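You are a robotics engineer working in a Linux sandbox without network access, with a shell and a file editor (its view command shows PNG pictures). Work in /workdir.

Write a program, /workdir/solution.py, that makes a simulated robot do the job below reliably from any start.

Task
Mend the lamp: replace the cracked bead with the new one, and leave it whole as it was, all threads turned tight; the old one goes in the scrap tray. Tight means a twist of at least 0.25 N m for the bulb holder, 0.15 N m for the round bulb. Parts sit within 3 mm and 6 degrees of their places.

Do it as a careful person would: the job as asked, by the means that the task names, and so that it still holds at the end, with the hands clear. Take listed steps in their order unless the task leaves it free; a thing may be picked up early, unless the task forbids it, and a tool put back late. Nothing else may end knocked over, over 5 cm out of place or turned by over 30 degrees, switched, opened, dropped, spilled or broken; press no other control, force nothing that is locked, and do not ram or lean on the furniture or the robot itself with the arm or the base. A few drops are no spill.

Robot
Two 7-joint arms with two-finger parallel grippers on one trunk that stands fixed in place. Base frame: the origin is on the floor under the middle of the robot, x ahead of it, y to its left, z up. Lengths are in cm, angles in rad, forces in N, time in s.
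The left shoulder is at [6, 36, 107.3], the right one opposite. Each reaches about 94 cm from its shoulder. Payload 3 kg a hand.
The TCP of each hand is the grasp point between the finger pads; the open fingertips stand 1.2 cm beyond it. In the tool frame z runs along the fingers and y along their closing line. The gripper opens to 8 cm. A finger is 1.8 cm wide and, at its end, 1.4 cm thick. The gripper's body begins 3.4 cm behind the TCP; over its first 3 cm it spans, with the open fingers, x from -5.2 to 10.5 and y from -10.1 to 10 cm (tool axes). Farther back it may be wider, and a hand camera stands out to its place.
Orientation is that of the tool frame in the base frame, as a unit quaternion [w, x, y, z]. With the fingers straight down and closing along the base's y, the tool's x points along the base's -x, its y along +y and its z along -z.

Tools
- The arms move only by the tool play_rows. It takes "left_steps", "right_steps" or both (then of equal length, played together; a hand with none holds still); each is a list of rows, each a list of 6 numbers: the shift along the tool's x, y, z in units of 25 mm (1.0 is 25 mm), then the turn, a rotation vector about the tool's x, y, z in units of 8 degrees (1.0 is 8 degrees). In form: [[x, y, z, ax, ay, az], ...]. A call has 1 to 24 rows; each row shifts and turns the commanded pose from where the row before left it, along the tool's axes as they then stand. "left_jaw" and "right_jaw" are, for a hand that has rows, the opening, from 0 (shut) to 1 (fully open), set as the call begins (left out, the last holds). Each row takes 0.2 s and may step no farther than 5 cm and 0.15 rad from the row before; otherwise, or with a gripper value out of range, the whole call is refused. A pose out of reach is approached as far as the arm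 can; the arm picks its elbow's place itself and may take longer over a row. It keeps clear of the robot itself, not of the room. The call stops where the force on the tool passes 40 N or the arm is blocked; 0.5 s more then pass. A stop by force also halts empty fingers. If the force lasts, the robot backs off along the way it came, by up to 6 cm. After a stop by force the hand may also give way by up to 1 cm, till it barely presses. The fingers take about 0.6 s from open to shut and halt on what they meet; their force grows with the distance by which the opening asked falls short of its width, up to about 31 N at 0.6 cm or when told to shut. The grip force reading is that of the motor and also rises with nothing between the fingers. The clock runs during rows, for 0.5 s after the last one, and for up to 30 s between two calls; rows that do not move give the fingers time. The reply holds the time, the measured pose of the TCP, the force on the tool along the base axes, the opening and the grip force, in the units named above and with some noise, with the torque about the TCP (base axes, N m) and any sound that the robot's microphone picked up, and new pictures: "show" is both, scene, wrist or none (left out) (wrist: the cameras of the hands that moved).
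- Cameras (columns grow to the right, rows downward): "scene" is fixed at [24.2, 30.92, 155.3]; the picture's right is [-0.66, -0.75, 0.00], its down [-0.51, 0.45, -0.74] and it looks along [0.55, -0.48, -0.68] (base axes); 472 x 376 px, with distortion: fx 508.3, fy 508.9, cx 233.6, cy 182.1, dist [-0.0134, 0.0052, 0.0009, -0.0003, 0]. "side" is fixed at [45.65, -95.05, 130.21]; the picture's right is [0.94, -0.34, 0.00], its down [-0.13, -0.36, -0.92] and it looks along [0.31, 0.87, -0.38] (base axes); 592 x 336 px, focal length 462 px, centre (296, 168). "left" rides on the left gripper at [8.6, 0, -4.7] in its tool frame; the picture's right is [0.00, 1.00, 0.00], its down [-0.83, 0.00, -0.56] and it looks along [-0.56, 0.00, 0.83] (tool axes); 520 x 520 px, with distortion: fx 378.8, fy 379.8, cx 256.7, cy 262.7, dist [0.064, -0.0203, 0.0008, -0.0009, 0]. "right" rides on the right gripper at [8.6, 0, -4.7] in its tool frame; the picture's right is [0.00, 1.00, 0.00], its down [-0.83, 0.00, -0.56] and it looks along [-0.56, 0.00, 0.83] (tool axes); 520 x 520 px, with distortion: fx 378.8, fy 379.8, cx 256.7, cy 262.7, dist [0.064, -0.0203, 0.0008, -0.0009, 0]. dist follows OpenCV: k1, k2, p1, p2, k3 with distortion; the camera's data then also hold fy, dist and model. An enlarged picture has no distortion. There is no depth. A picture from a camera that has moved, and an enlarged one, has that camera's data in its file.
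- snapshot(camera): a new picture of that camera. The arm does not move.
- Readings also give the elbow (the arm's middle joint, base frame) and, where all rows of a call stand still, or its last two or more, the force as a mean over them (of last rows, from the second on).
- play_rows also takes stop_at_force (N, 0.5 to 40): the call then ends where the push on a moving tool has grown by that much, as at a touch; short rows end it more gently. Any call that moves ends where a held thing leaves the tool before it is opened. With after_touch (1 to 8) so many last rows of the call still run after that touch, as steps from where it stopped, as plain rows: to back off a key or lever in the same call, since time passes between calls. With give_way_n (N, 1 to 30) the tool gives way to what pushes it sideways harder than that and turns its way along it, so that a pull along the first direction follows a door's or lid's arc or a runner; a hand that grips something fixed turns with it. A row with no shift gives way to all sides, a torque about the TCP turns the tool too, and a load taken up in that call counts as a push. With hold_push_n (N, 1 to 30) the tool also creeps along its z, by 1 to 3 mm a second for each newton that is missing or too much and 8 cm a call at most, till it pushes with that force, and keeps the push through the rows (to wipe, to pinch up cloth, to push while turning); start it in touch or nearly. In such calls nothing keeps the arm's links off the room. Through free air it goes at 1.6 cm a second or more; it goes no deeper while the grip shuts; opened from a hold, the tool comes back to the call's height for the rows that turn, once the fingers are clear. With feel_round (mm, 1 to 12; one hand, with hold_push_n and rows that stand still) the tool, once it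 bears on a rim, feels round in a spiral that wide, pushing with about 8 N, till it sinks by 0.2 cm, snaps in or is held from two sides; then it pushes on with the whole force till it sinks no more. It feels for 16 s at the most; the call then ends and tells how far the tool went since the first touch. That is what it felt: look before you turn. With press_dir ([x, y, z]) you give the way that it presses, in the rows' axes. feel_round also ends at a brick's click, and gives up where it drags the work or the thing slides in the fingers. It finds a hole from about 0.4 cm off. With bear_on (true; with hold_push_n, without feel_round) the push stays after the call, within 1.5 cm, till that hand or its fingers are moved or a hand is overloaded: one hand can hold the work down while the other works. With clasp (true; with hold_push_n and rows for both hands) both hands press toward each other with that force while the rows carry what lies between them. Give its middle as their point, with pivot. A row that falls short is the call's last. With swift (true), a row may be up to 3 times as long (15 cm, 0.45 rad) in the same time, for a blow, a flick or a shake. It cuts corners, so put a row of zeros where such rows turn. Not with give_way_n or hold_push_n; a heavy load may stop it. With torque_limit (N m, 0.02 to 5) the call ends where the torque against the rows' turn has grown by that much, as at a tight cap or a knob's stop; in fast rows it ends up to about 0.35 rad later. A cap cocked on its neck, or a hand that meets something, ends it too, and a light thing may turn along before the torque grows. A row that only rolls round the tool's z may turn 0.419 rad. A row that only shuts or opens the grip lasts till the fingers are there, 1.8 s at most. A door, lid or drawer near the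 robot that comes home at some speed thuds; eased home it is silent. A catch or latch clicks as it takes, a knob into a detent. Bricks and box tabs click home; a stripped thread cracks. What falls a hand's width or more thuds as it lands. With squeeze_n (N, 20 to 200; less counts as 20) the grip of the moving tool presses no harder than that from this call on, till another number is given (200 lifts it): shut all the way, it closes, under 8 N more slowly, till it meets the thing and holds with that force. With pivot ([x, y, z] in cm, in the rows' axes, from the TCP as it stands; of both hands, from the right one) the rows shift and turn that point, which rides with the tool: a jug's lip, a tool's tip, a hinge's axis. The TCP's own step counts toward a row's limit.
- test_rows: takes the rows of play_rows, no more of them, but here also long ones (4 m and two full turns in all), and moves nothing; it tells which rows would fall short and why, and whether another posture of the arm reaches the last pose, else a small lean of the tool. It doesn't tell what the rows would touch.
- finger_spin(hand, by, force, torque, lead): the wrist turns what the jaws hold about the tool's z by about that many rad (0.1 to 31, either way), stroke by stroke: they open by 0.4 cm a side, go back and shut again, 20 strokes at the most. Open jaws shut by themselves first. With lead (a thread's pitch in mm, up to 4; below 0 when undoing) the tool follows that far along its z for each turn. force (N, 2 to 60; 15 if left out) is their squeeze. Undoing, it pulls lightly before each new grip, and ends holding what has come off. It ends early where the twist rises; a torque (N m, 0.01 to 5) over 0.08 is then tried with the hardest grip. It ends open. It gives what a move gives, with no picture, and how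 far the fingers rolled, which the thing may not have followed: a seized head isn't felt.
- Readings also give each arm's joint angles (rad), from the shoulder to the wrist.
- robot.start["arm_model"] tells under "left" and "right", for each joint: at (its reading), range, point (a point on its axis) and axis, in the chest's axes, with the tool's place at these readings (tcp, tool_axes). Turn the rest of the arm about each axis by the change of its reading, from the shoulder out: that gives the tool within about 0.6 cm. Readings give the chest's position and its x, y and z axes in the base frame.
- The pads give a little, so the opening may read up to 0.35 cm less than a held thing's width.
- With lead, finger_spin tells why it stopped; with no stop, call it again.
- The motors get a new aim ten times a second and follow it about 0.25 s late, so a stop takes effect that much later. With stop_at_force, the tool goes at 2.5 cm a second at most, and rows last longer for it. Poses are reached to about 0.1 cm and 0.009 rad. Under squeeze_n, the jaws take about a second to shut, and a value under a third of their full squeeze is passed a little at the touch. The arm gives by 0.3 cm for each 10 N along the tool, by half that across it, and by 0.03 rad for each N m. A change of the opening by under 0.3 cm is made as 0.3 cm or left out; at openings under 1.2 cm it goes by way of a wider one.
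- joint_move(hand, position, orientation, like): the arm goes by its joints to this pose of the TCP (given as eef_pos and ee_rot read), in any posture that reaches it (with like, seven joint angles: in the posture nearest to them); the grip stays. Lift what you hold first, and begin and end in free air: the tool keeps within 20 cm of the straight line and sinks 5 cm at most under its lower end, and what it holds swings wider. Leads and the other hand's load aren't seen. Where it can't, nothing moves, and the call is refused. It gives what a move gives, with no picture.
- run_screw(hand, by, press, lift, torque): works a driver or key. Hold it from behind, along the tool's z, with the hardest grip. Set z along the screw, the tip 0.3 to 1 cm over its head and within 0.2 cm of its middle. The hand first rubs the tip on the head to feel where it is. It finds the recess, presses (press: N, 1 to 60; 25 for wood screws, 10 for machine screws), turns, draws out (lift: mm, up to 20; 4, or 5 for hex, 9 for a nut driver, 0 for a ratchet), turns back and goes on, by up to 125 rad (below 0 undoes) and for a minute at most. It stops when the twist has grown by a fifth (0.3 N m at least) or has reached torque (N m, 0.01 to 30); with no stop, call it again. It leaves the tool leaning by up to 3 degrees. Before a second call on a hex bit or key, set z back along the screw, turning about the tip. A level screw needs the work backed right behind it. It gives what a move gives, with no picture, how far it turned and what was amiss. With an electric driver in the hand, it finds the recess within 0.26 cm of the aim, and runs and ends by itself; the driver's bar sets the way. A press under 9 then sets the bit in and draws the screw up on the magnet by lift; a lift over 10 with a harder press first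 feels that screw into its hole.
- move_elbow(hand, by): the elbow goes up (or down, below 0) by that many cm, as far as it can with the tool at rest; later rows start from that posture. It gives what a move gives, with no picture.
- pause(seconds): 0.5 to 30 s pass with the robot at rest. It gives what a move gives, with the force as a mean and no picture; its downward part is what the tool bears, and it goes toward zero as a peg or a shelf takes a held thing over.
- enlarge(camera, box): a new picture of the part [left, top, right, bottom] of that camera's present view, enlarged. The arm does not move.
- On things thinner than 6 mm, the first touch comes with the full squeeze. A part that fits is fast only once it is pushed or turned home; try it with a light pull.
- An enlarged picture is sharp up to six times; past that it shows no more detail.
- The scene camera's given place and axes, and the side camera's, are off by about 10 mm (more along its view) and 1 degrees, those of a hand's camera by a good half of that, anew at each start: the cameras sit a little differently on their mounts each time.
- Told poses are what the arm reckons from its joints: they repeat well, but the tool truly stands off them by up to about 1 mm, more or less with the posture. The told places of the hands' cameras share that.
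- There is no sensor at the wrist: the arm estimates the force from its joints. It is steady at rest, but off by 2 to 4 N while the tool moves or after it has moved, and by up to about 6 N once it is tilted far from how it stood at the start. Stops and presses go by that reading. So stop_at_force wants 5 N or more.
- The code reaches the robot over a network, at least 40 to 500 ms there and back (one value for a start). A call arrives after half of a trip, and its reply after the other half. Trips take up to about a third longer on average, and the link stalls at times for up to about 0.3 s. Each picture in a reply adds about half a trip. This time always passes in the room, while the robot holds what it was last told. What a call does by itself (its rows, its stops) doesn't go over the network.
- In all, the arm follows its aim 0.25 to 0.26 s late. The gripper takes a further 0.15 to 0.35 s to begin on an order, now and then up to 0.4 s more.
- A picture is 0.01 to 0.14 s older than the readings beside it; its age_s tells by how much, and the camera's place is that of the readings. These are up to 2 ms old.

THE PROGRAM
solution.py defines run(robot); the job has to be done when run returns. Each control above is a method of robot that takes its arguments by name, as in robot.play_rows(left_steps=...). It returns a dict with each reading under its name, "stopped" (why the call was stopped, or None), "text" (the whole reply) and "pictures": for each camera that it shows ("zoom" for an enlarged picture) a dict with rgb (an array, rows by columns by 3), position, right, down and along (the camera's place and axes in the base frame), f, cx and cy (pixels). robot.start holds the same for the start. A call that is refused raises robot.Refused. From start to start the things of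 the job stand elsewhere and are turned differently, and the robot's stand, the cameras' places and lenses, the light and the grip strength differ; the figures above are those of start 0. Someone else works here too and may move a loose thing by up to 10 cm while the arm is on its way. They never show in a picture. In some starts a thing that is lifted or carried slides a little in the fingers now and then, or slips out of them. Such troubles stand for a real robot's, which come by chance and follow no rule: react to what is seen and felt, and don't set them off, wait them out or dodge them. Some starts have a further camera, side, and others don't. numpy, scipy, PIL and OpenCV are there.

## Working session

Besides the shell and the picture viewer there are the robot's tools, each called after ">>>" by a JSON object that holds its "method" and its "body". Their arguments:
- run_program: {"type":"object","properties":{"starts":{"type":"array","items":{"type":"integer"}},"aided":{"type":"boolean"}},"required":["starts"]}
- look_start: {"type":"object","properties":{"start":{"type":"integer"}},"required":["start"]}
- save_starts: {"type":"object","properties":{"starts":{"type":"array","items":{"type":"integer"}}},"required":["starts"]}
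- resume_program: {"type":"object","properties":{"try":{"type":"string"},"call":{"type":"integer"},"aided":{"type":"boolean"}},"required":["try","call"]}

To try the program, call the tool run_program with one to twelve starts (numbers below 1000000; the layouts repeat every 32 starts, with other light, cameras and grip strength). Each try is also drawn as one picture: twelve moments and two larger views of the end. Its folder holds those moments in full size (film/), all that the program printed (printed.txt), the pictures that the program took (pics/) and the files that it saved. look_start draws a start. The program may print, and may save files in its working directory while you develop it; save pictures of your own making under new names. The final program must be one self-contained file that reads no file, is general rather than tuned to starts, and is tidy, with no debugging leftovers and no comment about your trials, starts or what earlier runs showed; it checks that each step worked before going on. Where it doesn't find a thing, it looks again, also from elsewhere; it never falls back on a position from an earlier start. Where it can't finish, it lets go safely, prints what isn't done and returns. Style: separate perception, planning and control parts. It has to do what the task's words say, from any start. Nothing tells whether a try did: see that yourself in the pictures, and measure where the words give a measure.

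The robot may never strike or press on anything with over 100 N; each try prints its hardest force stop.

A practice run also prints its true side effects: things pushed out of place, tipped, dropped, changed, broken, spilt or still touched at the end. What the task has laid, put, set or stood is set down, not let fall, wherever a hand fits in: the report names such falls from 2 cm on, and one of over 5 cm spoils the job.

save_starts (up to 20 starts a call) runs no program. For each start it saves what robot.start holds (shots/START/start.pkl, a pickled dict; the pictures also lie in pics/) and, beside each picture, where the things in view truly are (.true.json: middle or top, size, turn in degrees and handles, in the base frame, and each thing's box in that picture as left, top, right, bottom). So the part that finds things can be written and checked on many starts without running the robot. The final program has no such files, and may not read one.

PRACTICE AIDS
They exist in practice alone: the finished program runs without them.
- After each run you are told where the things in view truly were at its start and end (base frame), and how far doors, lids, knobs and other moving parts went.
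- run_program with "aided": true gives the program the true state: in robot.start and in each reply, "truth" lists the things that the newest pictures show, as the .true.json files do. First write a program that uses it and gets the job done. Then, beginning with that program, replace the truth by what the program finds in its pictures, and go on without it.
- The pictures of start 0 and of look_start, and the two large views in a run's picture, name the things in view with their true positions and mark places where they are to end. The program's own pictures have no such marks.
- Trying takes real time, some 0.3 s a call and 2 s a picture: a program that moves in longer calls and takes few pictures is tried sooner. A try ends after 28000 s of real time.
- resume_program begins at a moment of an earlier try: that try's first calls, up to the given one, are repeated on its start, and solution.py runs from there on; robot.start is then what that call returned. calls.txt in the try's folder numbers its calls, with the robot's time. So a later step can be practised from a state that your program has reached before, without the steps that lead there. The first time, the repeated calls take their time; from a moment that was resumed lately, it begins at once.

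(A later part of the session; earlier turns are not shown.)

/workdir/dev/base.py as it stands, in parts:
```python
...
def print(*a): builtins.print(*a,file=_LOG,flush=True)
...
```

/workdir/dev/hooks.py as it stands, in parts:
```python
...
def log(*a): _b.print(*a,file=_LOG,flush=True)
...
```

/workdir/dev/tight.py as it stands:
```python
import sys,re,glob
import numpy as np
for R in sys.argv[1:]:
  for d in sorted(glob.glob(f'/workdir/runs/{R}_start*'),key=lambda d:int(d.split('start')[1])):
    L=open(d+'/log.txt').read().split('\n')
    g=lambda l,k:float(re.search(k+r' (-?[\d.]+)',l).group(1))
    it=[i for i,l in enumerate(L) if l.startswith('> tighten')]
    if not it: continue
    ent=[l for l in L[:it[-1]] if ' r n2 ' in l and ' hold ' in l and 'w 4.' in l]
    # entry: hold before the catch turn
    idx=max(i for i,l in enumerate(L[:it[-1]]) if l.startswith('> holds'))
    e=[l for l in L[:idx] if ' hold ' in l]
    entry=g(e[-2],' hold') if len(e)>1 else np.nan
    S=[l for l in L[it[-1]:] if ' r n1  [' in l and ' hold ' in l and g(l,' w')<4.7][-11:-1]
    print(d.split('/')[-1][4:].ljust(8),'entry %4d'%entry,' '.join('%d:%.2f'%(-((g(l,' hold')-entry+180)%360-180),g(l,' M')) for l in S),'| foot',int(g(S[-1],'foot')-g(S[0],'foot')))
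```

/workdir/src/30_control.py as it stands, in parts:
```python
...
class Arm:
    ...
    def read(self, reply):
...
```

>>> {"method": "run_program", "body": {"starts": [27,63,22,13,14,15,17,18,19,21,23,28], "aided": true}}

```text
start 27: the program ran to its end; ended at 746 s after 444 calls; force stops 0; side effects: none; picture: runs/024_start27/film.png
truly, at the start (base frame, cm): marble lamp foot middle [69.6, 2.0, 80.5], turned -84.0 degrees; orange bead middle [69.4, 1.9, 77.9], turned -84.0 degrees; brass ring middle [69.4, 1.9, 80.1], turned -84.0 degrees; new bead middle [89.5, 11.1, 75.7], turned -5.0 degrees; brass ring middle [69.4, 1.9, 84.5], turned -84.0 degrees; black collar middle [69.4, 1.9, 85.6], turned -84.0 degrees; green enamel shade middle [69.4, 1.9, 89.1], turned -84.0 degrees; bulb holder middle [69.4, 1.9, 87.9], turned -84.0 degrees; round bulb middle [69.4, 1.9, 91.5], turned -84.0 degrees; cracked bead middle [69.4, 1.9, 82.3], turned -84.0 degrees; scrap top [85.6, 0.6, 74.4], turned -100.0 degrees; drying tea towel middle [68.9, 49.8, 118.6], its own corners [[69.4, 38.9, 106.8], [69.6, 60.9, 108.5], [68.3, 59.8, 107.4], [68.7, 37.9, 109.3]], 6% lying open; bulb stand middle [85.0, -18.0, 75.0], turned -90.0 degrees; drying tea towel middle [77.0, 49.1, 95.2], its own corners [[78.3, 36.8, 85.4], [78.2, 59.2, 85.2], [76.4, 60.7, 84.1], [76.3, 38.3, 83.9]], 5% lying open; silver valve middle [85.2, -39.7, 79.1], turned -90.0 degrees
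truly, at the end (base frame, cm): marble lamp foot middle [69.7, 1.0, 80.5], turned -80.0 degrees; orange bead middle [69.5, 1.0, 77.9], turned -80.0 degrees; brass ring middle [69.5, 1.0, 80.1], turned -81.0 degrees; new bead middle [69.6, 0.9, 82.3], turned -26.0 degrees; brass ring middle [69.6, 0.9, 84.5], turned -96.0 degrees; black collar middle [69.6, 0.9, 85.6], turned -82.0 degrees; green enamel shade middle [69.6, 0.9, 89.1], turned 166.0 degrees; bulb holder middle [69.5, 1.0, 87.9], turned 173.0 degrees; round bulb middle [69.5, 1.0, 91.5], turned 173.0 degrees; cracked bead middle [85.7, 0.5, 76.1], turned -159.0 degrees; scrap top [85.7, 0.3, 74.4], turned -99.0 degrees; drying tea towel middle [68.9, 49.8, 118.6], its own corners [[69.4, 38.9, 106.8], [69.6, 60.9, 108.5], [68.3, 59.8, 107.4], [68.7, 37.9, 109.3]], 6% lying open; drying tea towel middle [77.0, 49.1, 95.2], its own corners [[78.3, 36.8, 85.4], [78.2, 59.2, 85.2], [76.4, 60.7, 84.1], [76.3, 38.3, 83.9]], 5% lying open
The lamp is mended, tight to 0.46 N m, and the cracked bead is in the scrap tray.

start 63: the program ran to its end; ended at 792 s after 438 calls; force stops 0; side effects: none; picture: runs/024_start63/film.png
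truly, at the start (base frame, cm): marble lamp foot middle [69.0, 1.7, 80.5], turned -82.0 degrees; orange bead middle [68.8, 1.7, 77.9], turned -82.0 degrees; brass ring middle [68.8, 1.7, 80.1], turned -82.0 degrees; new bead middle [86.9, -2.7, 75.7], turned 156.0 degrees; brass ring middle [68.8, 1.7, 84.5], turned -82.0 degrees; black collar middle [68.8, 1.7, 85.6], turned -82.0 degrees; green enamel shade middle [68.8, 1.7, 89.1], turned -82.0 degrees; bulb holder middle [68.8, 1.7, 87.9], turned -82.0 degrees; round bulb middle [68.8, 1.7, 91.5], turned -82.0 degrees; cracked bead middle [68.8, 1.7, 82.3], turned -82.0 degrees; scrap top [89.9, 14.5, 74.4], turned -86.0 degrees; drying tea towel middle [68.9, 54.8, 118.6], its own corners [[69.4, 43.9, 106.8], [69.6, 65.9, 108.5], [68.3, 64.8, 107.4], [68.7, 42.9, 109.3]], 6% lying open; drying tea towel middle [77.0, 54.1, 95.2], its own corners [[78.3, 41.8, 85.4], [78.2, 64.2, 85.2], [76.4, 65.7, 84.1], [76.3, 43.3, 83.9]], 5% lying open
truly, at the end (base frame, cm): marble lamp foot middle [69.1, 1.2, 80.5], turned -81.0 degrees; orange bead middle [69.0, 1.1, 77.9], turned -81.0 degrees; brass ring middle [68.9, 1.1, 80.1], turned -81.0 degrees; new bead middle [68.9, 1.1, 82.3], turned 58.0 degrees; brass ring middle [69.0, 1.1, 84.5], turned -81.0 degrees; black collar middle [68.9, 1.2, 85.6], turned -82.0 degrees; green enamel shade middle [69.0, 1.1, 89.1], turned 166.0 degrees; bulb holder middle [68.9, 1.1, 87.9], turned 174.0 degrees; round bulb middle [68.9, 1.1, 91.5], turned 174.0 degrees; cracked bead middle [91.2, 15.7, 76.1], turned -168.0 degrees; scrap top [89.9, 14.5, 74.4], turned -86.0 degrees; drying tea towel middle [68.9, 54.8, 118.6], its own corners [[69.4, 43.9, 106.8], [69.6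, 65.9, 108.5], [68.3, 64.8, 107.4], [68.7, 42.9, 109.3]], 6% lying open
The lamp is mended, tight to 0.44 N m, and the cracked bead is in the scrap tray.

start 22: the program ran to its end; ended at 1063 s after 553 calls; force stops 0; side effects: none; picture: runs/024_start22/film.png
truly, at the start (base frame, cm): marble lamp foot middle [72.3, -4.3, 80.5], turned -87.0 degrees; orange bead middle [72.1, -4.4, 77.9], turned -87.0 degrees; brass ring middle [72.1, -4.4, 80.1], turned -87.0 degrees; new bead middle [67.0, 9.9, 75.7], turned 175.0 degrees; brass ring middle [72.1, -4.4, 84.5], turned -87.0 degrees; black collar middle [72.1, -4.4, 85.6], turned -87.0 degrees; green enamel shade middle [72.1, -4.4, 89.1], turned -87.0 degrees; bulb holder middle [72.1, -4.4, 87.9], turned -87.0 degrees; round bulb middle [72.1, -4.4, 91.5], turned -87.0 degrees; cracked bead middle [72.1, -4.4, 82.3], turned -87.0 degrees; scrap top [88.2, 0.6, 74.4], turned 15.0 degrees; drying tea towel middle [68.9, 49.8, 118.6], its own corners [[69.4, 38.9, 106.8], [69.6, 60.9, 108.5], [68.3, 59.8, 107.4], [68.7, 37.9, 109.3]], 6% lying open
truly, at the end (base frame, cm): marble lamp foot middle [72.4, -3.9, 80.5], turned -94.0 degrees; orange bead middle [72.2, -3.9, 77.9], turned -94.0 degrees; brass ring middle [72.3, -3.9, 80.1], turned -94.0 degrees; new bead middle [72.3, -3.9, 82.3], turned 142.0 degrees; brass ring middle [72.3, -3.9, 84.5], turned -109.0 degrees; black collar middle [72.3, -3.9, 85.6], turned -94.0 degrees; green enamel shade middle [72.3, -3.8, 89.1], turned 135.0 degrees; bulb holder middle [72.2, -3.9, 87.9], turned 153.0 degrees; round bulb middle [72.2, -3.9, 91.5], turned 153.0 degrees; cracked bead middle [88.2, 0.7, 76.1], turned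 40.0 degrees; scrap top [87.9, 1.0, 74.4], turned 15.0 degrees; drying tea towel middle [68.9, 49.8, 118.6], its own corners [[69.4, 38.9, 106.8], [69.6, 60.9, 108.5], [68.3, 59.8, 107.4], [68.7, 37.9, 109.3]], 6% lying open
The lamp is mended, tight to 0.55 N m, and the cracked bead is in the scrap tray.

start 13: the program ran to its end; ended at 797 s after 421 calls; force stops 0; side effects: none; picture: runs/024_start13/film.png
truly, at the start (base frame, cm): marble lamp foot middle [71.0, -17.4, 80.5], turned -80.0 degrees; orange bead middle [70.8, -17.4, 77.9], turned -80.0 degrees; brass ring middle [70.8, -17.4, 80.1], turned -80.0 degrees; new bead middle [71.8, -4.9, 75.7], turned -137.0 degrees; brass ring middle [70.8, -17.4, 84.5], turned -80.0 degrees; black collar middle [70.8, -17.4, 85.6], turned -80.0 degrees; green enamel shade middle [70.8, -17.4, 89.1], turned -80.0 degrees; bulb holder middle [70.8, -17.4, 87.9], turned -80.0 degrees; round bulb middle [70.8, -17.4, 91.5], turned -80.0 degrees; cracked bead middle [70.8, -17.4, 82.3], turned -80.0 degrees; scrap top [84.3, -13.3, 74.4], turned -95.0 degrees; drying tea towel middle [68.9, 34.8, 118.6], its own corners [[69.4, 23.9, 106.8], [69.6, 45.9, 108.5], [68.3, 44.8, 107.4], [68.7, 22.9, 109.3]], 6% lying open; drying tea towel middle [77.0, 34.1, 95.2], its own corners [[78.3, 21.8, 85.4], [78.2, 44.2, 85.2], [76.4, 45.7, 84.1], [76.3, 23.3, 83.9]], 5% lying open
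truly, at the end (base frame, cm): marble lamp foot middle [71.3, -16.4, 80.5], turned -79.0 degrees; orange bead middle [71.1, -16.4, 77.9], turned -80.0 degrees; brass ring middle [71.1, -16.4, 80.1], turned -80.0 degrees; new bead middle [71.1, -16.4, 82.3], turned -178.0 degrees; brass ring middle [71.1, -16.4, 84.5], turned -66.0 degrees; black collar middle [71.1, -16.4, 85.6], turned -69.0 degrees; green enamel shade middle [71.1, -16.4, 89.1], turned 155.0 degrees; bulb holder middle [71.1, -16.4, 87.9], turned 163.0 degrees; round bulb middle [71.1, -16.4, 91.5], turned 163.0 degrees; cracked bead middle [85.8, -14.1, 76.1], turned -69.0 degrees; scrap top [84.4, -13.3, 74.4], turned -95.0 degrees; drying tea towel middle [68.9, 34.8, 118.6], its own corners [[69.4, 23.9, 106.8], [69.6, 45.9, 108.5], [68.3, 44.8, 107.4], [68.7, 22.9, 109.3]], 6% lying open
The lamp is mended, tight to 0.51 N m, and the cracked bead is in the scrap tray.

start 14: the program ran to its end; ended at 641 s after 399 calls; force stops 0; side effects: none; picture: runs/024_start14/film.png
truly, at the start (base frame, cm): marble lamp foot middle [65.3, -13.0, 80.5], turned -93.0 degrees; orange bead middle [65.1, -13.0, 77.9], turned -93.0 degrees; brass ring middle [65.1, -13.0, 80.1], turned -93.0 degrees; new bead middle [83.2, -24.6, 75.7], turned -174.0 degrees; brass ring middle [65.1, -13.0, 84.5], turned -93.0 degrees; black collar middle [65.1, -13.0, 85.6], turned -93.0 degrees; green enamel shade middle [65.1, -13.0, 89.1], turned -93.0 degrees; bulb holder middle [65.1, -13.0, 87.9], turned -93.0 degrees; round bulb middle [65.1, -13.0, 91.5], turned -93.0 degrees; cracked bead middle [65.1, -13.0, 82.3], turned -93.0 degrees; scrap top [81.2, -14.3, 74.4], turned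 -112.0 degrees; drying tea towel middle [63.9, 34.8, 118.6], its own corners [[64.4, 23.9, 106.8], [64.6, 45.9, 108.5], [63.3, 44.8, 107.4], [63.7, 22.9, 109.3]], 6% lying open; drying tea towel middle [72.0, 34.1, 95.2], its own corners [[73.3, 21.8, 85.4], [73.2, 44.2, 85.2], [71.4, 45.7, 84.1], [71.3, 23.3, 83.9]], 5% lying open
truly, at the end (base frame, cm): marble lamp foot middle [65.5, -13.6, 80.5], turned -89.0 degrees; orange bead middle [65.4, -13.6, 77.9], turned -89.0 degrees; brass ring middle [65.4, -13.6, 80.1], turned -90.0 degrees; new bead middle [65.4, -13.6, 82.3], turned 173.0 degrees; brass ring middle [65.4, -13.6, 84.5], turned -91.0 degrees; black collar middle [65.3, -13.6, 85.6], turned -100.0 degrees; green enamel shade middle [65.4, -13.6, 89.1], turned 158.0 degrees; bulb holder middle [65.3, -13.6, 87.9], turned 166.0 degrees; round bulb middle [65.3, -13.6, 91.5], turned 166.0 degrees; cracked bead middle [82.4, -14.3, 76.1], turned -32.0 degrees; scrap top [81.2, -14.3, 74.4], turned -112.0 degrees; drying tea towel middle [63.9, 34.8, 118.6], its own corners [[64.4, 23.9, 106.8], [64.6, 45.9, 108.5], [63.3, 44.8, 107.4], [63.7, 22.9, 109.3]], 6% lying open; drying tea towel middle [72.0, 34.1, 95.2], its own corners [[73.3, 21.8, 85.4], [73.2, 44.2, 85.2], [71.4, 45.7, 84.1], [71.3, 23.3, 83.9]], 5% lying open
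The lamp is mended, tight to 0.67 N m, and the cracked bead is in the scrap tray.

start 15: the program ran to its end; ended at 723 s after 391 calls; force stops 0; side effects: none; picture: runs/024_start15/film.png
truly, at the start (base frame, cm): marble lamp foot middle [69.7, -12.3, 80.5], turned -69.0 degrees; orange bead middle [69.5, -12.4, 77.9], turned -69.0 degrees; brass ring middle [69.5, -12.4, 80.1], turned -69.0 degrees; new bead middle [85.7, -2.4, 75.7], turned -162.0 degrees; brass ring middle [69.5, -12.4, 84.5], turned -69.0 degrees; black collar middle [69.5, -12.4, 85.6], turned -69.0 degrees; green enamel shade middle [69.5, -12.4, 89.1], turned -69.0 degrees; bulb holder middle [69.5, -12.4, 87.9], turned -69.0 degrees; round bulb middle [69.5, -12.4, 91.5], turned -69.0 degrees; cracked bead middle [69.5, -12.4, 82.3], turned -69.0 degrees; scrap top [69.0, 3.8, 74.4], turned 103.0 degrees; drying tea towel middle [68.9, 44.8, 118.6], its own corners [[69.4, 33.9, 106.8], [69.6, 55.9, 108.5], [68.3, 54.8, 107.4], [68.7, 32.9, 109.3]], 6% lying open; drying tea towel middle [77.0, 44.1, 95.2], its own corners [[78.3, 31.8, 85.4], [78.2, 54.2, 85.2], [76.4, 55.7, 84.1], [76.3, 33.3, 83.9]], 5% lying open; scrap tray middle [69.0, 3.8, 75.1], turned 103.0 degrees
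truly, at the end (base frame, cm): marble lamp foot middle [69.7, -13.1, 80.5], turned -68.0 degrees; orange bead middle [69.5, -13.1, 77.9], turned -68.0 degrees; brass ring middle [69.5, -13.2, 80.1], turned -67.0 degrees; new bead middle [69.5, -13.1, 82.3], turned 136.0 degrees; brass ring middle [69.6, -13.1, 84.5], turned -68.0 degrees; black collar middle [69.6, -13.2, 85.6], turned -59.0 degrees; green enamel shade middle [69.6, -13.2, 89.1], turned 178.0 degrees; bulb holder middle [69.5, -13.1, 87.9], turned -174.0 degrees; round bulb middle [69.5, -13.1, 91.5], turned -174.0 degrees; cracked bead middle [70.1, 3.7, 76.1], turned -48.0 degrees; scrap top [69.0, 3.8, 74.4], turned 103.0 degrees; drying tea towel middle [68.9, 44.8, 118.6], its own corners [[69.4, 33.9, 106.8], [69.6, 55.9, 108.5], [68.3, 54.8, 107.4], [68.7, 32.9, 109.3]], 6% lying open; drying tea towel middle [77.0, 44.1, 95.2], its own corners [[78.3, 31.8, 85.4], [78.2, 54.2, 85.2], [76.4, 55.7, 84.1], [76.3, 33.3, 83.9]], 5% lying open
The lamp is mended, tight to 0.45 N m, and the cracked bead is in the scrap tray.

start 17: the program ran to its end; ended at 719 s after 412 calls; force stops 0; side effects: none; picture: runs/024_start17/film.png
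truly, at the start (base frame, cm): marble lamp foot middle [68.3, -15.2, 80.5], turned -69.0 degrees; orange bead middle [68.1, -15.3, 77.9], turned -69.0 degrees; brass ring middle [68.1, -15.3, 80.1], turned -69.0 degrees; new bead middle [68.4, 0.2, 75.7], turned 160.0 degrees; brass ring middle [68.1, -15.3, 84.5], turned -69.0 degrees; black collar middle [68.1, -15.3, 85.6], turned -69.0 degrees; green enamel shade middle [68.1, -15.3, 89.1], turned -69.0 degrees; bulb holder middle [68.1, -15.3, 87.9], turned -69.0 degrees; round bulb middle [68.1, -15.3, 91.5], turned -69.0 degrees; cracked bead middle [68.1, -15.3, 82.3], turned -69.0 degrees; scrap top [82.8, -7.7, 74.4], turned -93.0 degrees
truly, at the end (base frame, cm): marble lamp foot middle [68.3, -14.7, 80.5], turned -72.0 degrees; orange bead middle [68.1, -14.8, 77.9], turned -72.0 degrees; brass ring middle [68.2, -14.8, 80.1], turned -72.0 degrees; new bead middle [68.2, -14.7, 82.3], turned 144.0 degrees; brass ring middle [68.2, -14.8, 84.5], turned -70.0 degrees; black collar middle [68.2, -14.7, 85.6], turned -72.0 degrees; green enamel shade middle [68.2, -14.8, 89.1], turned 165.0 degrees; bulb holder middle [68.1, -14.8, 87.9], turned 172.0 degrees; round bulb middle [68.1, -14.8, 91.5], turned 172.0 degrees; cracked bead middle [82.3, -7.2, 76.1], turned 118.0 degrees; scrap top [82.8, -7.7, 74.4], turned -93.0 degrees; drying tea towel middle [63.9, 39.8, 118.6], its own corners [[64.4, 28.9, 106.8], [64.6, 50.9, 108.5], [63.3, 49.8, 107.4], [63.7, 27.9, 109.3]], 6% lying open; drying tea towel middle [72.0, 39.1, 95.2], its own corners [[73.3, 26.8, 85.4], [73.2, 49.2, 85.2], [71.4, 50.7, 84.1], [71.3, 28.3, 83.9]], 5% lying open
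The lamp is mended, tight to 0.63 N m, and the cracked bead is in the scrap tray.

start 18: the program ran to its end; ended at 872 s after 446 calls; force stops 0; side effects: none; picture: runs/024_start18/film.png
truly, at the start (base frame, cm): marble lamp foot middle [70.4, -21.1, 80.5], turned -99.0 degrees; orange bead middle [70.2, -21.0, 77.9], turned -99.0 degrees; brass ring middle [70.2, -21.0, 80.1], turned -99.0 degrees; new bead middle [71.4, -4.4, 75.7], turned -36.0 degrees; brass ring middle [70.2, -21.0, 84.5], turned -99.0 degrees; black collar middle [70.2, -21.0, 85.6], turned -99.0 degrees; green enamel shade middle [70.2, -21.0, 89.1], turned -99.0 degrees; bulb holder middle [70.2, -21.0, 87.9], turned -99.0 degrees; round bulb middle [70.2, -21.0, 91.5], turned -99.0 degrees; cracked bead middle [70.2, -21.0, 82.3], turned -99.0 degrees; scrap top [88.5, -13.2, 74.4], turned 144.0 degrees; drying tea towel middle [68.9, 34.8, 118.6], its own corners [[69.4, 23.9, 106.8], [69.6, 45.9, 108.5], [68.3, 44.8, 107.4], [68.7, 22.9, 109.3]], 6% lying open; drying tea towel middle [77.0, 34.1, 95.2], its own corners [[78.3, 21.8, 85.4], [78.2, 44.2, 85.2], [76.4, 45.7, 84.1], [76.3, 23.3, 83.9]], 5% lying open
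truly, at the end (base frame, cm): marble lamp foot middle [71.0, -20.0, 80.5], turned -116.0 degrees; orange bead middle [70.9, -19.9, 77.9], turned -116.0 degrees; brass ring middle [70.9, -19.9, 80.1], turned -116.0 degrees; new bead middle [70.9, -19.8, 82.3], turned -69.0 degrees; brass ring middle [70.9, -19.9, 84.5], turned -111.0 degrees; black collar middle [70.9, -19.8, 85.6], turned -130.0 degrees; green enamel shade middle [70.9, -19.8, 89.1], turned 123.0 degrees; bulb holder middle [70.9, -19.9, 87.9], turned 131.0 degrees; round bulb middle [70.9, -19.9, 91.5], turned 131.0 degrees; cracked bead middle [86.6, -13.3, 76.1], turned 133.0 degrees; scrap top [88.4, -13.4, 74.4], turned 144.0 degrees; drying tea towel middle [68.9, 34.8, 118.6], its own corners [[69.4, 23.9, 106.8], [69.6, 45.9, 108.5], [68.3, 44.8, 107.4], [68.7, 22.9, 109.3]], 6% lying open
Trouble with taking the collar off: the collar slipped out of the fingers.
The lamp is mended, tight to 0.48 N m, and the cracked bead is in the scrap tray.

start 19: the program ran to its end; ended at 900 s after 557 calls; force stops 0; side effects: none; picture: runs/024_start19/film.png
truly, at the start (base frame, cm): marble lamp foot middle [75.6, -8.0, 80.5], turned -93.0 degrees; orange bead middle [75.4, -8.0, 77.9], turned -93.0 degrees; brass ring middle [75.4, -8.0, 80.1], turned -93.0 degrees; new bead middle [59.9, 12.3, 75.7], turned 86.0 degrees; brass ring middle [75.4, -8.0, 84.5], turned -93.0 degrees; black collar middle [75.4, -8.0, 85.6], turned -93.0 degrees; green enamel shade middle [75.4, -8.0, 89.1], turned -93.0 degrees; bulb holder middle [75.4, -8.0, 87.9], turned -93.0 degrees; round bulb middle [75.4, -8.0, 91.5], turned -93.0 degrees; cracked bead middle [75.4,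 -8.0, 82.3], turned -93.0 degrees; scrap top [76.6, 7.6, 74.4], turned 7.0 degrees; drying tea towel middle [63.9, 49.8, 118.6], its own corners [[64.4, 38.9, 106.8], [64.6, 60.9, 108.5], [63.3, 59.8, 107.4], [63.7, 37.9, 109.3]], 6% lying open; drying tea towel middle [72.0, 49.1, 95.2], its own corners [[73.3, 36.8, 85.4], [73.2, 59.2, 85.2], [71.4, 60.7, 84.1], [71.3, 38.3, 83.9]], 5% lying open
truly, at the end (base frame, cm): marble lamp foot middle [74.8, -8.2, 80.5], turned -94.0 degrees; orange bead middle [74.6, -8.2, 77.9], turned -94.0 degrees; brass ring middle [74.6, -8.2, 80.1], turned -94.0 degrees; new bead middle [74.6, -8.2, 82.3], turned -112.0 degrees; brass ring middle [74.6, -8.2, 84.5], turned -87.0 degrees; black collar middle [74.6, -8.2, 85.6], turned -94.0 degrees; green enamel shade middle [74.6, -8.2, 89.1], turned 139.0 degrees; bulb holder middle [74.6, -8.2, 87.9], turned 159.0 degrees; round bulb middle [74.6, -8.2, 91.5], turned 159.0 degrees; cracked bead middle [76.1, 8.4, 76.1], turned -64.0 degrees; scrap top [76.6, 7.6, 74.4], turned 7.0 degrees; drying tea towel middle [63.9, 49.8, 118.6], its own corners [[64.4, 38.9, 106.8], [64.6, 60.9, 108.5], [63.3, 59.8, 107.4], [63.7, 37.9, 109.3]], 6% lying open; drying tea towel middle [72.0, 49.1, 95.2], its own corners [[73.3, 36.8, 85.4], [73.2, 59.2, 85.2], [71.4, 60.7, 84.1], [71.3, 38.3, 83.9]], 5% lying open
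The lamp is mended, tight to 0.52 N m, and the cracked bead is in the scrap tray.

start 21: the program ran to its end; ended at 712 s after 406 calls; force stops 0; side effects: none; picture: runs/024_start21/film.png
truly, at the start (base frame, cm): marble lamp foot middle [71.6, -23.1, 80.5], turned -113.0 degrees; orange bead middle [71.5, -23.0, 77.9], turned -113.0 degrees; brass ring middle [71.5, -23.0, 80.1], turned -113.0 degrees; new bead middle [67.9, -0.1, 75.7], turned -159.0 degrees; brass ring middle [71.5, -23.0, 84.5], turned -113.0 degrees; black collar middle [71.5, -23.0, 85.6], turned -113.0 degrees; green enamel shade middle [71.5, -23.0, 89.1], turned -113.0 degrees; bulb holder middle [71.5, -23.0, 87.9], turned -113.0 degrees; round bulb middle [71.5, -23.0, 91.5], turned -113.0 degrees; cracked bead middle [71.5, -23.0, 82.3], turned -113.0 degrees; scrap top [86.6, -7.9, 74.4], turned 11.0 degrees
truly, at the end (base frame, cm): marble lamp foot middle [73.1, -22.6, 80.5], turned -126.0 degrees; orange bead middle [73.0, -22.5, 77.9], turned -127.0 degrees; brass ring middle [73.0, -22.5, 80.1], turned -127.0 degrees; new bead middle [73.0, -22.4, 82.3], turned 98.0 degrees; brass ring middle [73.0, -22.5, 84.5], turned -127.0 degrees; black collar middle [73.0, -22.5, 85.6], turned -127.0 degrees; green enamel shade middle [73.0, -22.5, 89.1], turned 121.0 degrees; bulb holder middle [73.0, -22.5, 87.9], turned 130.0 degrees; round bulb middle [73.0, -22.5, 91.5], turned 130.0 degrees; cracked bead middle [86.3, -7.6, 76.1], turned -35.0 degrees; scrap top [86.6, -8.0, 74.4], turned 11.0 degrees; drying tea towel middle [68.9, 39.8, 118.6], its own corners [[69.4, 28.9, 106.8], [69.6, 50.9, 108.5], [68.3, 49.8, 107.4], [68.7, 27.9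, 109.3]], 6% lying open
The lamp is mended, tight to 0.49 N m, and the cracked bead is in the scrap tray.

start 23: the program ran to its end; ended at 661 s after 409 calls; force stops 0; side effects: none; picture: runs/024_start23/film.png
truly, at the start (base frame, cm): marble lamp foot middle [73.6, -22.8, 80.5], turned -91.0 degrees; orange bead middle [73.4, -22.8, 77.9], turned -91.0 degrees; brass ring middle [73.4, -22.8, 80.1], turned -91.0 degrees; new bead middle [62.7, -6.8, 75.7], turned 136.0 degrees; brass ring middle [73.4, -22.8, 84.5], turned -91.0 degrees; black collar middle [73.4, -22.8, 85.6], turned -91.0 degrees; green enamel shade middle [73.4, -22.8, 89.1], turned -91.0 degrees; bulb holder middle [73.4, -22.8, 87.9], turned -91.0 degrees; round bulb middle [73.4, -22.8, 91.5], turned -91.0 degrees; cracked bead middle [73.4, -22.8, 82.3], turned -91.0 degrees; scrap top [79.6, -6.8, 74.4], turned -122.0 degrees; drying tea towel middle [63.9, 34.8, 118.6], its own corners [[64.4, 23.9, 106.8], [64.6, 45.9, 108.5], [63.3, 44.8, 107.4], [63.7, 22.9, 109.3]], 6% lying open; drying tea towel middle [72.0, 34.1, 95.2], its own corners [[73.3, 21.8, 85.4], [73.2, 44.2, 85.2], [71.4, 45.7, 84.1], [71.3, 23.3, 83.9]], 5% lying open
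truly, at the end (base frame, cm): marble lamp foot middle [72.8, -23.3, 80.5], turned -94.0 degrees; orange bead middle [72.6, -23.3, 77.9], turned -94.0 degrees; brass ring middle [72.6, -23.3, 80.1], turned -94.0 degrees; new bead middle [72.6, -23.2, 82.3], turned 98.0 degrees; brass ring middle [72.6, -23.3, 84.5], turned -98.0 degrees; black collar middle [72.6, -23.3, 85.6], turned -98.0 degrees; green enamel shade middle [72.7, -23.2, 89.1], turned 174.0 degrees; bulb holder middle [72.6, -23.3, 87.9], turned -180.0 degrees; round bulb middle [72.6, -23.3, 91.5], turned -180.0 degrees; cracked bead middle [79.4, -7.2, 76.1], turned -110.0 degrees; scrap top [79.5, -6.8, 74.4], turned -123.0 degrees; drying tea towel middle [63.9, 34.8, 118.6], its own corners [[64.4, 23.9, 106.8], [64.6, 45.9, 108.5], [63.3, 44.8, 107.4], [63.7, 22.9, 109.3]], 6% lying open; drying tea towel middle [72.0, 34.1, 95.2], its own corners [[73.3, 21.8, 85.4], [73.2, 44.2, 85.2], [71.4, 45.7, 84.1], [71.3, 23.3, 83.9]], 5% lying open
The lamp is mended, tight to 0.41 N m, and the cracked bead is in the scrap tray.

start 28: the program ran to its end; ended at 790 s after 537 calls; force stops 0; side effects: none; picture: runs/024_start28/film.png
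truly, at the start (base frame, cm): marble lamp foot middle [66.5, -16.8, 80.5], turned -84.0 degrees; orange bead middle [66.3, -16.8, 77.9], turned -84.0 degrees; brass ring middle [66.3, -16.8, 80.1], turned -84.0 degrees; new bead middle [74.2, -2.6, 75.7], turned 128.0 degrees; brass ring middle [66.3, -16.8, 84.5], turned -84.0 degrees; black collar middle [66.3, -16.8, 85.6], turned -84.0 degrees; green enamel shade middle [66.3, -16.8, 89.1], turned -84.0 degrees; bulb holder middle [66.3, -16.8, 87.9], turned -84.0 degrees; round bulb middle [66.3, -16.8, 91.5], turned -84.0 degrees; cracked bead middle [66.3, -16.8, 82.3], turned -84.0 degrees; scrap top [81.1, -13.2, 74.4], turned -89.0 degrees; drying tea towel middle [63.9, 39.8, 118.6], its own corners [[64.4, 28.9, 106.8], [64.6, 50.9, 108.5], [63.3, 49.8, 107.4], [63.7, 27.9, 109.3]], 6% lying open; drying tea towel middle [72.0, 39.1, 95.2], its own corners [[73.3, 26.8, 85.4], [73.2, 49.2, 85.2], [71.4, 50.7, 84.1], [71.3, 28.3, 83.9]], 5% lying open
truly, at the end (base frame, cm): marble lamp foot middle [66.9, -17.7, 80.5], turned -81.0 degrees; orange bead middle [66.7, -17.7, 77.9], turned -81.0 degrees; brass ring middle [66.6, -17.7, 80.1], turned -81.0 degrees; new bead middle [66.6, -17.7, 82.3], turned 81.0 degrees; brass ring middle [66.7, -17.7, 84.5], turned -83.0 degrees; black collar middle [66.7, -17.7, 85.6], turned -83.0 degrees; green enamel shade middle [66.6, -17.7, 89.1], turned 147.0 degrees; bulb holder middle [66.7, -17.7, 87.9], turned 167.0 degrees; round bulb middle [66.7, -17.7, 91.5], turned 167.0 degrees; cracked bead middle [82.0, -12.3, 76.1], turned -7.0 degrees; scrap top [81.1, -13.2, 74.4], turned -89.0 degrees; drying tea towel middle [63.9, 39.8, 118.6], its own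 corners [[64.4, 28.9, 106.8], [64.6, 50.9, 108.5], [63.3, 49.8, 107.4], [63.7, 27.9, 109.3]], 6% lying open; drying tea towel middle [72.0, 39.1, 95.2], its own corners [[73.3, 26.8, 85.4], [73.2, 49.2, 85.2], [71.4, 50.7, 84.1], [71.3, 28.3, 83.9]], 5% lying open
The lamp is mended, tight to 0.71 N m, and the cracked bead is in the scrap tray.
```

```bash
cd /workdir && python dev/sumry.py 024 | cut -c1-200 | head -40; python dev/tight.py 024 | cut -c1-190; grep -h "stroke_by_feel =" runs/024_start*/log.txt | tr -d '\n' | sed 's/< stroke_by_feel = //g'
```

```text
024_start13 t 796.2 calls 420 looks 0  probes [1, 5, 1, 1] Mmax 0.56 foot -80>-79 hold -118 unseen {}
024_start14 t 640.7 calls 398 looks 0  probes [1, 1, 1, 1] Mmax 0.79 foot -93>-89 hold -105 unseen {}
024_start15 t 722.4 calls 390 looks 0  probes [1, 1, 1, 1] Mmax 0.64 foot -69>-68 hold -106 unseen {'new bead': 3}
024_start17 t 719.0 calls 411 looks 1  probes [1, 1, 1, 1] Mmax 0.7 foot -69>-72 hold -116 unseen {}
024_start18 t 871.1 calls 445 looks 4  probes [1, 1, 5, 1] Mmax 0.45 foot -99>-116 hold -113 unseen {'ring': 4}
      [138] set_aside Trouble the collar slipped out of the fingers
024_start19 t 899.5 calls 556 looks 0  probes [1, 1, 1, 1] Mmax 0.45 foot -93>-94 hold -107 unseen {'new bead': 2}
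024_start21 t 711.5 calls 405 looks 0  probes [1, 1, 1, 1] Mmax 0.61 foot -113>-126 hold -104 unseen {'new bead': 2}
024_start22 t 1061.9 calls 552 looks 2 left probes [1, 1, 1, 1] Mmax 0.47 foot -87>-94 hold -113 unseen {}
         MOVED scrap [88.2  0.6 74.4] -> [88.1  0.9 74.4]
024_start23 t 660.7 calls 408 looks 0  probes [1, 5, 1, 1] Mmax 0.23 foot -91>-94 hold -86 unseen {}
024_start27 t 745.9 calls 443 looks 2 left probes [1, 1, 1, 1] Mmax 0.43 foot -84>-80 hold -107 unseen {'new bead': 3}
         MOVED scrap [85.6  0.6 74.4] -> [85.8  0.3 74.4]
024_start28 t 789.2 calls 536 looks 0  probes [1, 1, 1, 1] Mmax 0.52 foot -84>-81 hold -112 unseen {}
024_start63 t 791.2 calls 437 looks 2 left probes [1, 1, 1, 1] Mmax 0.52 foot -82>-81 hold -105 unseen {}
start13  entry  -73 -16:0.06 -9:0.13 -2:0.14 5:0.21 12:0.22 19:0.31 25:0.43 32:0.42 39:0.44 43:0.55 | foot -3
start14  entry  -66 -29:0.01 -21:0.09 -14:0.12 -8:0.12 -1:0.11 6:0.32 13:0.04 20:0.25 26:0.29 33:0.62 | foot -1
start15  entry  -66 -27:0.08 -20:0.13 -14:0.13 -6:0.04 0:0.09 7:0.02 14:0.16 21:0.28 28:0.47 35:0.64 | foot 0
start17  entry  -68 -13:0.14 -6:0.17 1:0.17 8:0.28 15:0.17 21:0.36 28:0.43 35:0.39 40:0.41 46:0.63 | foot -2
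start18  entry  -67 -7:-0.02 0:0.05 7:0.08 14:0.10 21:0.20 27:0.12 34:0.24 38:0.22 40:0.24 46:0.45 | foot -9
start19  entry  -64 -27:0.01 -19:0.04 -12:-0.16 -5:-0.08 1:-0.01 9:0.16 15:0.15 22:0.11 29:0.26 36:0.45 | foot 0
start21  entry  -64 -28:0.04 -21:0.01 -15:-0.03 -7:0.10 -1:0.08 7:0.00 13:0.24 20:0.12 27:0.19 33:0.40 | foot 0
start22  entry  -65 -13:-0.06 -7:-0.11 0:0.01 7:0.11 14:0.19 21:0.01 28:0.19 35:0.32 42:0.33 42:0.43 | foot -7
start23  entry  -59 -42:-0.17 -35:-0.13 -29:-0.20 -21:-0.09 -14:-0.12 -7:-0.16 0:-0.19 7:-0.05 13:-0.02 20:0.05 | foot 0
start27  entry  -67 -29:-0.05 -22:-0.08 -15:-0.21 -8:-0.05 -1:-0.03 6:-0.12 13:0.04 20:0.19 27:0.10 33:0.25 | foot -1
start28  entry  -69 -26:-0.05 -18:-0.12 -11:-0.09 -5:-0.05 2:-0.06 9:-0.16 16:0.01 23:0.07 30:0.18 37:0.38 | foot 0
start63  entry  -66 -26:0.07 -19:0.06 -12:0.15 -5:0.20 2:0.18 9:0.16 16:0.28 22:0.34 28:0.31 35:0.49 | foot -1
0.30  0.51  0.28  0.67  0.35  0.45  0.36  0.63  0.23  0.48  0.18  0.02  -0.08  -0.01  0.01  0.52  0.18  0.49  0.02  0.02  -0.02  0.01  0.55  0.41  0.21  0.46  -0.01  -0.06  0.15  -0.02  0.19  0.71  0.31  0.44  
```

```bash
cd /workdir && cat > dev/tight2.py <<'E'
import sys,re,glob
for R in sys.argv[1:]:
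  for d in sorted(glob.glob(f'/workdir/runs/{R}_start*'),key=lambda d:int(d.split('start')[1])):
    L=open(d+'/log.txt').read().split('\n')
    g=lambda l,k:float(re.search(k+r' (-?[\d.]+)',l).group(1))
    it=[i for i,l in enumerate(L) if l.startswith('> tighten')]
    if not it: continue
    idx=max(i for i,l in enumerate(L[:it[-1]]) if l.startswith('> holds'))
    entry=g([l for l in L[:idx] if ' hold ' in l][-2],' hold'); out=[]
    for i,l in enumerate(L):
        if l.startswith('> stroke_by_feel'): a=i
        if l.startswith('< stroke_by_feel'):
            S=[x for x in L[a:i] if ' hold ' in x]
            out.append('n%d %d deg %s (foot %d)'%(len(S),-((g(S[-1],' hold')-entry+180)%360-180),l.split('=')[1].strip(),g(S[-1],'foot')-g(S[0],'foot')))
    tq=sum('torque grew' in l for l in L)
    print(d.split('/')[-1][4:].ljust(8),'tq',tq,' | '.join(out))
E
python dev/tight2.py 024 | cut -c1-230; grep -E "torque_limit|holds =" runs/024_start19/log.txt | sed -E 's/q4 [0-9.]+ //' | cut -c1-170 | tail -14
```

```text
start13  tq 0 n45 25 deg 0.30 (foot -1) | n16 45 deg 0.51 (foot -8)
start14  tq 1 n45 27 deg 0.28 (foot -1) | n14 39 deg 0.67 (foot -1)
start15  tq 0 n45 29 deg 0.35 (foot 0) | n13 40 deg 0.45 (foot -2)
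start17  tq 0 n45 29 deg 0.36 (foot 0) | n15 48 deg 0.63 (foot -9)
start18  tq 0 n45 21 deg 0.23 (foot -1) | n18 46 deg 0.48 (foot -17)
start19  tq 1 n45 -43 deg 0.18 (foot 1) | n45 -167 deg 0.02 (foot -1) | n45 71 deg -0.08 (foot 0) | n45 -51 deg -0.01 (foot 0) | n45 -173 deg 0.01 (foot 1) | n42 43 deg 0.52 (foot -2)
start21  tq 0 n45 13 deg 0.18 (foot 0) | n15 40 deg 0.49 (foot 0)
start22  tq 3 n45 -125 deg 0.02 (foot 0) | n45 113 deg 0.02 (foot 0) | n45 -9 deg -0.02 (foot 0) | n44 -132 deg 0.01 (foot 0) | n38 48 deg 0.55 (foot -10)
start23  tq 0 n45 27 deg 0.41 (foot -1)
start27  tq 1 n46 26 deg 0.21 (foot -1) | n14 40 deg 0.46 (foot 0)
start28  tq 2 n44 27 deg -0.01 (foot 0) | n44 -95 deg -0.06 (foot 0) | n44 143 deg 0.15 (foot 0) | n44 20 deg -0.02 (foot 0) | n44 -103 deg 0.19 (foot 0) | n31 43 deg 0.71 (foot -2)
start63  tq 0 n45 29 deg 0.31 (foot -1) | n14 39 deg 0.44 (foot -3)
< holds = True  
< holds = True  
< holds = True  
< holds = True  
< holds = True  
< holds = True  
< holds = True  
< holds = False  
< holds = True  
      [285] 583.1 r n9 torque_limit=0.25 [74.87 -8.   92.57] F [ 0.3 -0.5 -2.1] M -0.11 w 4.41 q7 -1.51 foot -93 hold -144 z86.6 stopped in row 3 (right hand): the torque
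```

```bash
cd /workdir && for s in 19 28 14 23; do echo == $s; grep -B5 "^< stroke_by_feel = \(0.1[589]\|0.67\|0.71\|0.41\)" runs/024_start$s/log.txt | sed -E 's/q4 [0-9.]+ //; s/^ +//' | cut -c1-130; done; echo; grep -h "torque grew" runs/024_start*/log.txt | sed -E 's/q4 [0-9.]+ //; s/^ +//' | cut -c1-150
```

```text
== 19
[327] 629.9 r n1  [74.97 -8.15 92.49] F [ 3.5 -0.6 12.9] M -0.14 w 4.37 q7 0.99 foot -92 hold -7 z86.5
[328] 630.9 r n1  [74.98 -8.13 92.46] F [ 1.1 -3.5 17.6] M 0.01 w 4.37 q7 1.10 foot -92 hold -14 z86.5
[329] 631.9 r n1  [74.96 -8.14 92.45] F [ 2.6 -2.4 16.6] M 0.05 w 4.37 q7 1.22 foot -92 hold -21 z86.5
[330] 633.3 r n3  [74.77 -8.18 92.43] F [ 5.  0. -2.] M -0.07 w 4.37 q7 1.22 foot -92 hold -21 z86.5
[331] 634.7 r n1 right_jaw=0.71 [74.66 -8.13 92.42] F [ 2.  -1.3 -2. ] M -0.13 w 5.73 q7 1.22 foot -92 hold -21 z86.5
< stroke_by_feel = 0.18  
== 28
[410] 652.7 r n1  [ 66.49 -17.58  92.62] F [ 1.2 -0.1 17.1] M -0.16 w 4.36 q7 1.00 foot -79 hold 162 z86.3
[411] 653.6 r n1  [ 66.49 -17.58  92.61] F [ 0.8  1.8 15.9] M -0.06 w 4.36 q7 1.12 foot -79 hold 155 z86.3
[412] 654.6 r n1  [ 66.49 -17.58  92.61] F [-3.  -0.5 16.3] M -0.15 w 4.36 q7 1.23 foot -80 hold 149 z86.3
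[413] 655.9 r n3  [ 66.45 -17.59  92.63] F [ 3.3  2.4 -0.4] M -0.2 w 4.36 q7 1.24 foot -79 hold 148 z86.3
[414] 657.0 r n1 right_jaw=0.71 [ 66.39 -17.62  92.56] F [ 0.8  1.5 -0.1] M -0.3 w 5.68 q7 1.23 foot -79 hold 148 z86.3
< stroke_by_feel = 0.15  
--
[498] 743.7 r n1  [ 66.58 -17.52  92.59] F [-4.6 -0.6 20.2] M -0.23 w 4.22 q7 0.99 foot -79 hold 47 z86.2
[499] 744.6 r n1  [ 66.58 -17.52  92.59] F [-4.8 -0.3 19.7] M -0.13 w 4.22 q7 1.10 foot -79 hold 41 z86.2
[500] 745.5 r n1  [ 66.58 -17.52  92.59] F [-6.  -0.3 21.2] M -0.04 w 4.22 q7 1.22 foot -79 hold 34 z86.2
[501] 746.8 r n3  [ 66.57 -17.53  92.6 ] F [1.6 2.9 1.6] M -0.12 w 4.22 q7 1.22 foot -79 hold 34 z86.2
[502] 748.1 r n1 right_jaw=0.71 [ 66.5  -17.58  92.58] F [0.  1.4 1. ] M -0.23 w 5.74 q7 1.22 foot -79 hold 34 z86.2
< stroke_by_feel = 0.19  
--
[529] 777.4 r n1  [ 66.66 -17.5   92.57] F [-2.6  0.8 19.2] M 0.18 w 4.29 q7 -0.53 foot -79 hold -99 z86.2
[530] 778.3 r n1  [ 66.66 -17.5   92.57] F [-3.1  0.7 19.7] M 0.38 w 4.29 q7 -0.42 foot -79 hold -106 z86.2
[531] 779.2 r n1  [ 66.66 -17.5   92.57] F [-1.5 -1.1 19.5] M 0.52 w 4.29 q7 -0.31 foot -79 hold -112 z86.2
[532] 780.5 r n3  [ 66.62 -17.62  92.6 ] F [4.5 1.4 0.9] M -0.15 w 4.29 q7 -0.29 foot -80 hold -113 z86.2
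[533] 782.2 r n1 right_jaw=0.71 [ 66.64 -17.63  92.59] F [ 0.7 -0.5  0.5] M -0.19 w 5.68 q7 -0.29 foot -81 hold -112 z86.2
< stroke_by_feel = 0.71  
== 14
[389] 622.9 r n3  [ 65.21 -13.54  92.56] F [-7.1 -1.4 21.4] M 0.06 w 4.3 q7 -2.63 foot -88 hold -93 z86.2
[390] 623.7 r n1  [ 65.23 -13.52  92.55] F [-6.1 -0.6 22. ] M 0.62 w 4.3 q7 -2.53 foot -88 hold -99 z86.2
[391] 624.5 r n1  [ 65.22 -13.52  92.55] F [-4.2  1.5 19.9] M 0.79 w 4.3 q7 -2.43 foot -88 hold -105 z86.2
[392] 625.8 r n3  [ 65.28 -13.58  92.56] F [3.7 4.  2.2] M 0.22 w 4.3 q7 -2.41 foot -89 hold -105 z86.2
[393] 627.4 r n1 right_jaw=0.71 [ 65.28 -13.58  92.56] F [ 0.4  2.  -0.4] M 0.12 w 5.71 q7 -2.41 foot -89 hold -105 z86.2
< stroke_by_feel = 0.67  
== 23
[400] 647.8 r n1  [ 72.76 -23.35  92.54] F [ 4.3 -0.6 18. ] M -0.02 w 4.29 q7 0.95 foot -93 hold -72 z86.2
[401] 648.5 r n1  [ 72.75 -23.36  92.54] F [ 1.  -2.  18.8] M 0.05 w 4.29 q7 1.07 foot -93 hold -79 z86.2
[402] 649.3 r n1  [ 72.74 -23.37  92.53] F [ 2.  -2.  18.6] M 0.23 w 4.29 q7 1.18 foot -93 hold -86 z86.2
[403] 650.5 r n3  [ 72.65 -23.36  92.54] F [ 4.8 -1.6  5.3] M -0.12 w 4.29 q7 1.18 foot -94 hold -86 z86.2
[404] 652.5 r n1 right_jaw=0.71 [ 72.7  -23.37  92.53] F [ 0.5 -0.   1.1] M -0.18 w 5.7 q7 1.18 foot -94 hold -86 z86.2
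< stroke_by_feel = 0.41  

[274] 480.2 r n9 torque_limit=0.25 [ 65.04 -13.51  92.3 ] F [-4.1  2.1  1.3] M 0.37 w 4.27 q7 0.94 foot -87 hold 69 z86.5 stopped in row 9 (right hand
[285] 583.1 r n9 torque_limit=0.25 [74.87 -8.   92.57] F [ 0.3 -0.5 -2.1] M -0.11 w 4.41 q7 -1.51 foot -93 hold -144 z86.6 stopped in row 3 (right han
[313] 727.1 r n9 torque_limit=0.25 [72.27 -4.08 92.48] F [ 2.5 -1.1  2.2] M 0.05 w 4.36 q7 0.47 foot -84 hold 93 z86.5 stopped in row 9 (right hand): 
[322] 744.8 r n9 torque_limit=0.25 [72.25 -4.05 92.48] F [1.5 1.9 0.2] M -0.06 w 4.4 q7 -0.16 foot -84 hold -35 z86.5 stopped in row 7 (right hand): t
[331] 759.8 r n9 torque_limit=0.25 [72.16 -4.05 92.61] F [0.2 1.  1.3] M -0.18 w 4.4 q7 -1.80 foot -84 hold -63 z86.5 stopped in row 3 (right hand): t
[317] 588.9 r n9 torque_limit=0.25 [69.52  1.13 92.57] F [-2.8 -1.5 -0.6] M -0.14 w 4.36 q7 -0.38 foot -79 hold 161 z86.5 stopped in row 6 (right hand
[272] 507.3 r n9 torque_limit=0.25 [ 66.35 -17.59  92.59] F [-0.2  0.6  1.2] M 0.06 w 4.39 q7 -1.12 foot -79 hold -169 z86.6 stopped in row 5 (right h
[281] 519.6 r n9 torque_limit=0.25 [ 66.36 -17.58  92.59] F [-1.5  0.3 -0.4] M -0.07 w 4.36 q7 -1.37 foot -79 hold 140 z86.5 stopped in row 3 (right h
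```

```bash
cd /workdir && grep " foot " runs/024_start21/log.txt | sed -E 's/q4 [0-9.]+ //; s/^ +//' | awk '{for(i=1;i<NF;i++) if($i=="foot") f=$(i+1); if(NR>1 && (f-p>1 || p-f>1)) print; p=f}' | cut -c1-150 | head; echo; awk '/\[13[6-9]\]/{f=1} /> scrap/{f=0} f' runs/024_start18/log.txt | grep -v "^      \[" | cut -c1-170 | head -70
```

```text
[309] 580.9 r n9 torque_limit=0.25 [ 72.13 -22.9   92.49] F [ 0.2  3.3 10.6] M -0.05 w 4.44 q7 0.85 foot -118 hold -132 z86.4
[319] 597.8 r n9 torque_limit=0.25 [ 72.4  -22.66  92.53] F [ 0.4  4.2 11.5] M 0.02 w 4.34 q7 0.84 foot -122 hold 42 z86.3
[329] 615.5 r n9 torque_limit=0.25 [ 72.68 -22.49  92.52] F [-0.8  4.7 10.2] M -0.15 w 4.34 q7 0.83 foot -126 hold -144 z86.3
END marble lamp foot [73.1, -22.6, 80.5] tilt 0 yaw -126.0

< in_hand view collar [ 70.43 -20.5   87.97   0.     0.     0.24] = [ 70.35 -20.45  87.95   0.     0.     0.24] shift [-0.08  0.06 -0.03] ERR [ 0.05  0.15 -0.15] tilt 0/0
> set_aside right (right)
< setting_aside right (right) () = Plan([ 69.49 -52.08  75.35   0.    -0.     0.15] m2.5)  
! set_aside Trouble the collar slipped out of the fingers
! move_aside Trouble the collar slipped out of the fingers
> recover
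> locate right collar [ 69.41 -52.17  88.96   0.01  -0.     0.16]
< follow_base view = False ERR [ 0.06  0.12 -0.12] tilt 0/0 
< spot view collar [ 69.41 -52.17  88.96   0.01  -0.     0.16] = True [ 69.44 -51.74  73.99   0.     0.     0.  ] ERR [ 0.04  0.16 -0.01] tilt 0/0 
< locate = True  
> move_aside right ring (right)
> take right ring
> reach_for right ring False
< grip right ring False = Plan([ 70.36 -20.48  85.21   0.     0.     0.24] m2.5)  
> locate right ring
< follow_base view = True ERR [ 0.07  0.12 -0.14] tilt 0/0 
< spot view ring [ 70.36 -20.48  83.88   0.     0.     0.  ] = True ROD [ 70.37 -20.48  83.86   0.     0.     0.  ] ERR [ 0.07  0.22 -0.14] tilt 0/0 
< locate = True  
> lift right
< in_hand view ring [ 70.35 -20.46  87.95   0.     0.     0.24] = [ 70.27 -20.42  87.96   0.     0.     0.24] shift [-0.09  0.04  0.01] ERR [-0.03  0.18 -0.14] tilt 0/0 
> set_aside right (right)
< setting_aside right (right) () = Plan([ 74.06 -45.9   75.3    0.    -0.     2.05] m2.2)  
< in_hand view ring [ 74.03 -46.    78.92  -0.    -0.     2.05] = [ 74.23 -45.96  78.99  -0.    -0.     2.05] shift [0.2  0.04 0.07] ERR [ 0.13  0.14 -0.11] tilt 0/0 
> let_go right
> locate right ring [ 74.25 -45.92  74.    -0.     0.     2.05]
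< spot view ring [ 74.25 -45.92  74.    -0.     0.     2.05] = False [ 74.25 -45.92  74.    -0.     0.     2.05] ERR [ 0.06  0.08 -0.  ] tilt 0/0 
> look_at right [ 74.25 -45.92  75.99] ()
< vantage right [ 74.25 -45.92  75.99] () = Plan([ 66.14 -44.74  96.19   0.     0.    -0.14] m2.5)  
< look_at = view  
< spot view ring [ 74.25 -45.92  74.    -0.     0.     2.05] = True [ 74.16 -45.9   73.99   0.     0.     0.  ] ERR [-0.04  0.1  -0.01] tilt 0/0 
< locate = False  cpu 1.1
```

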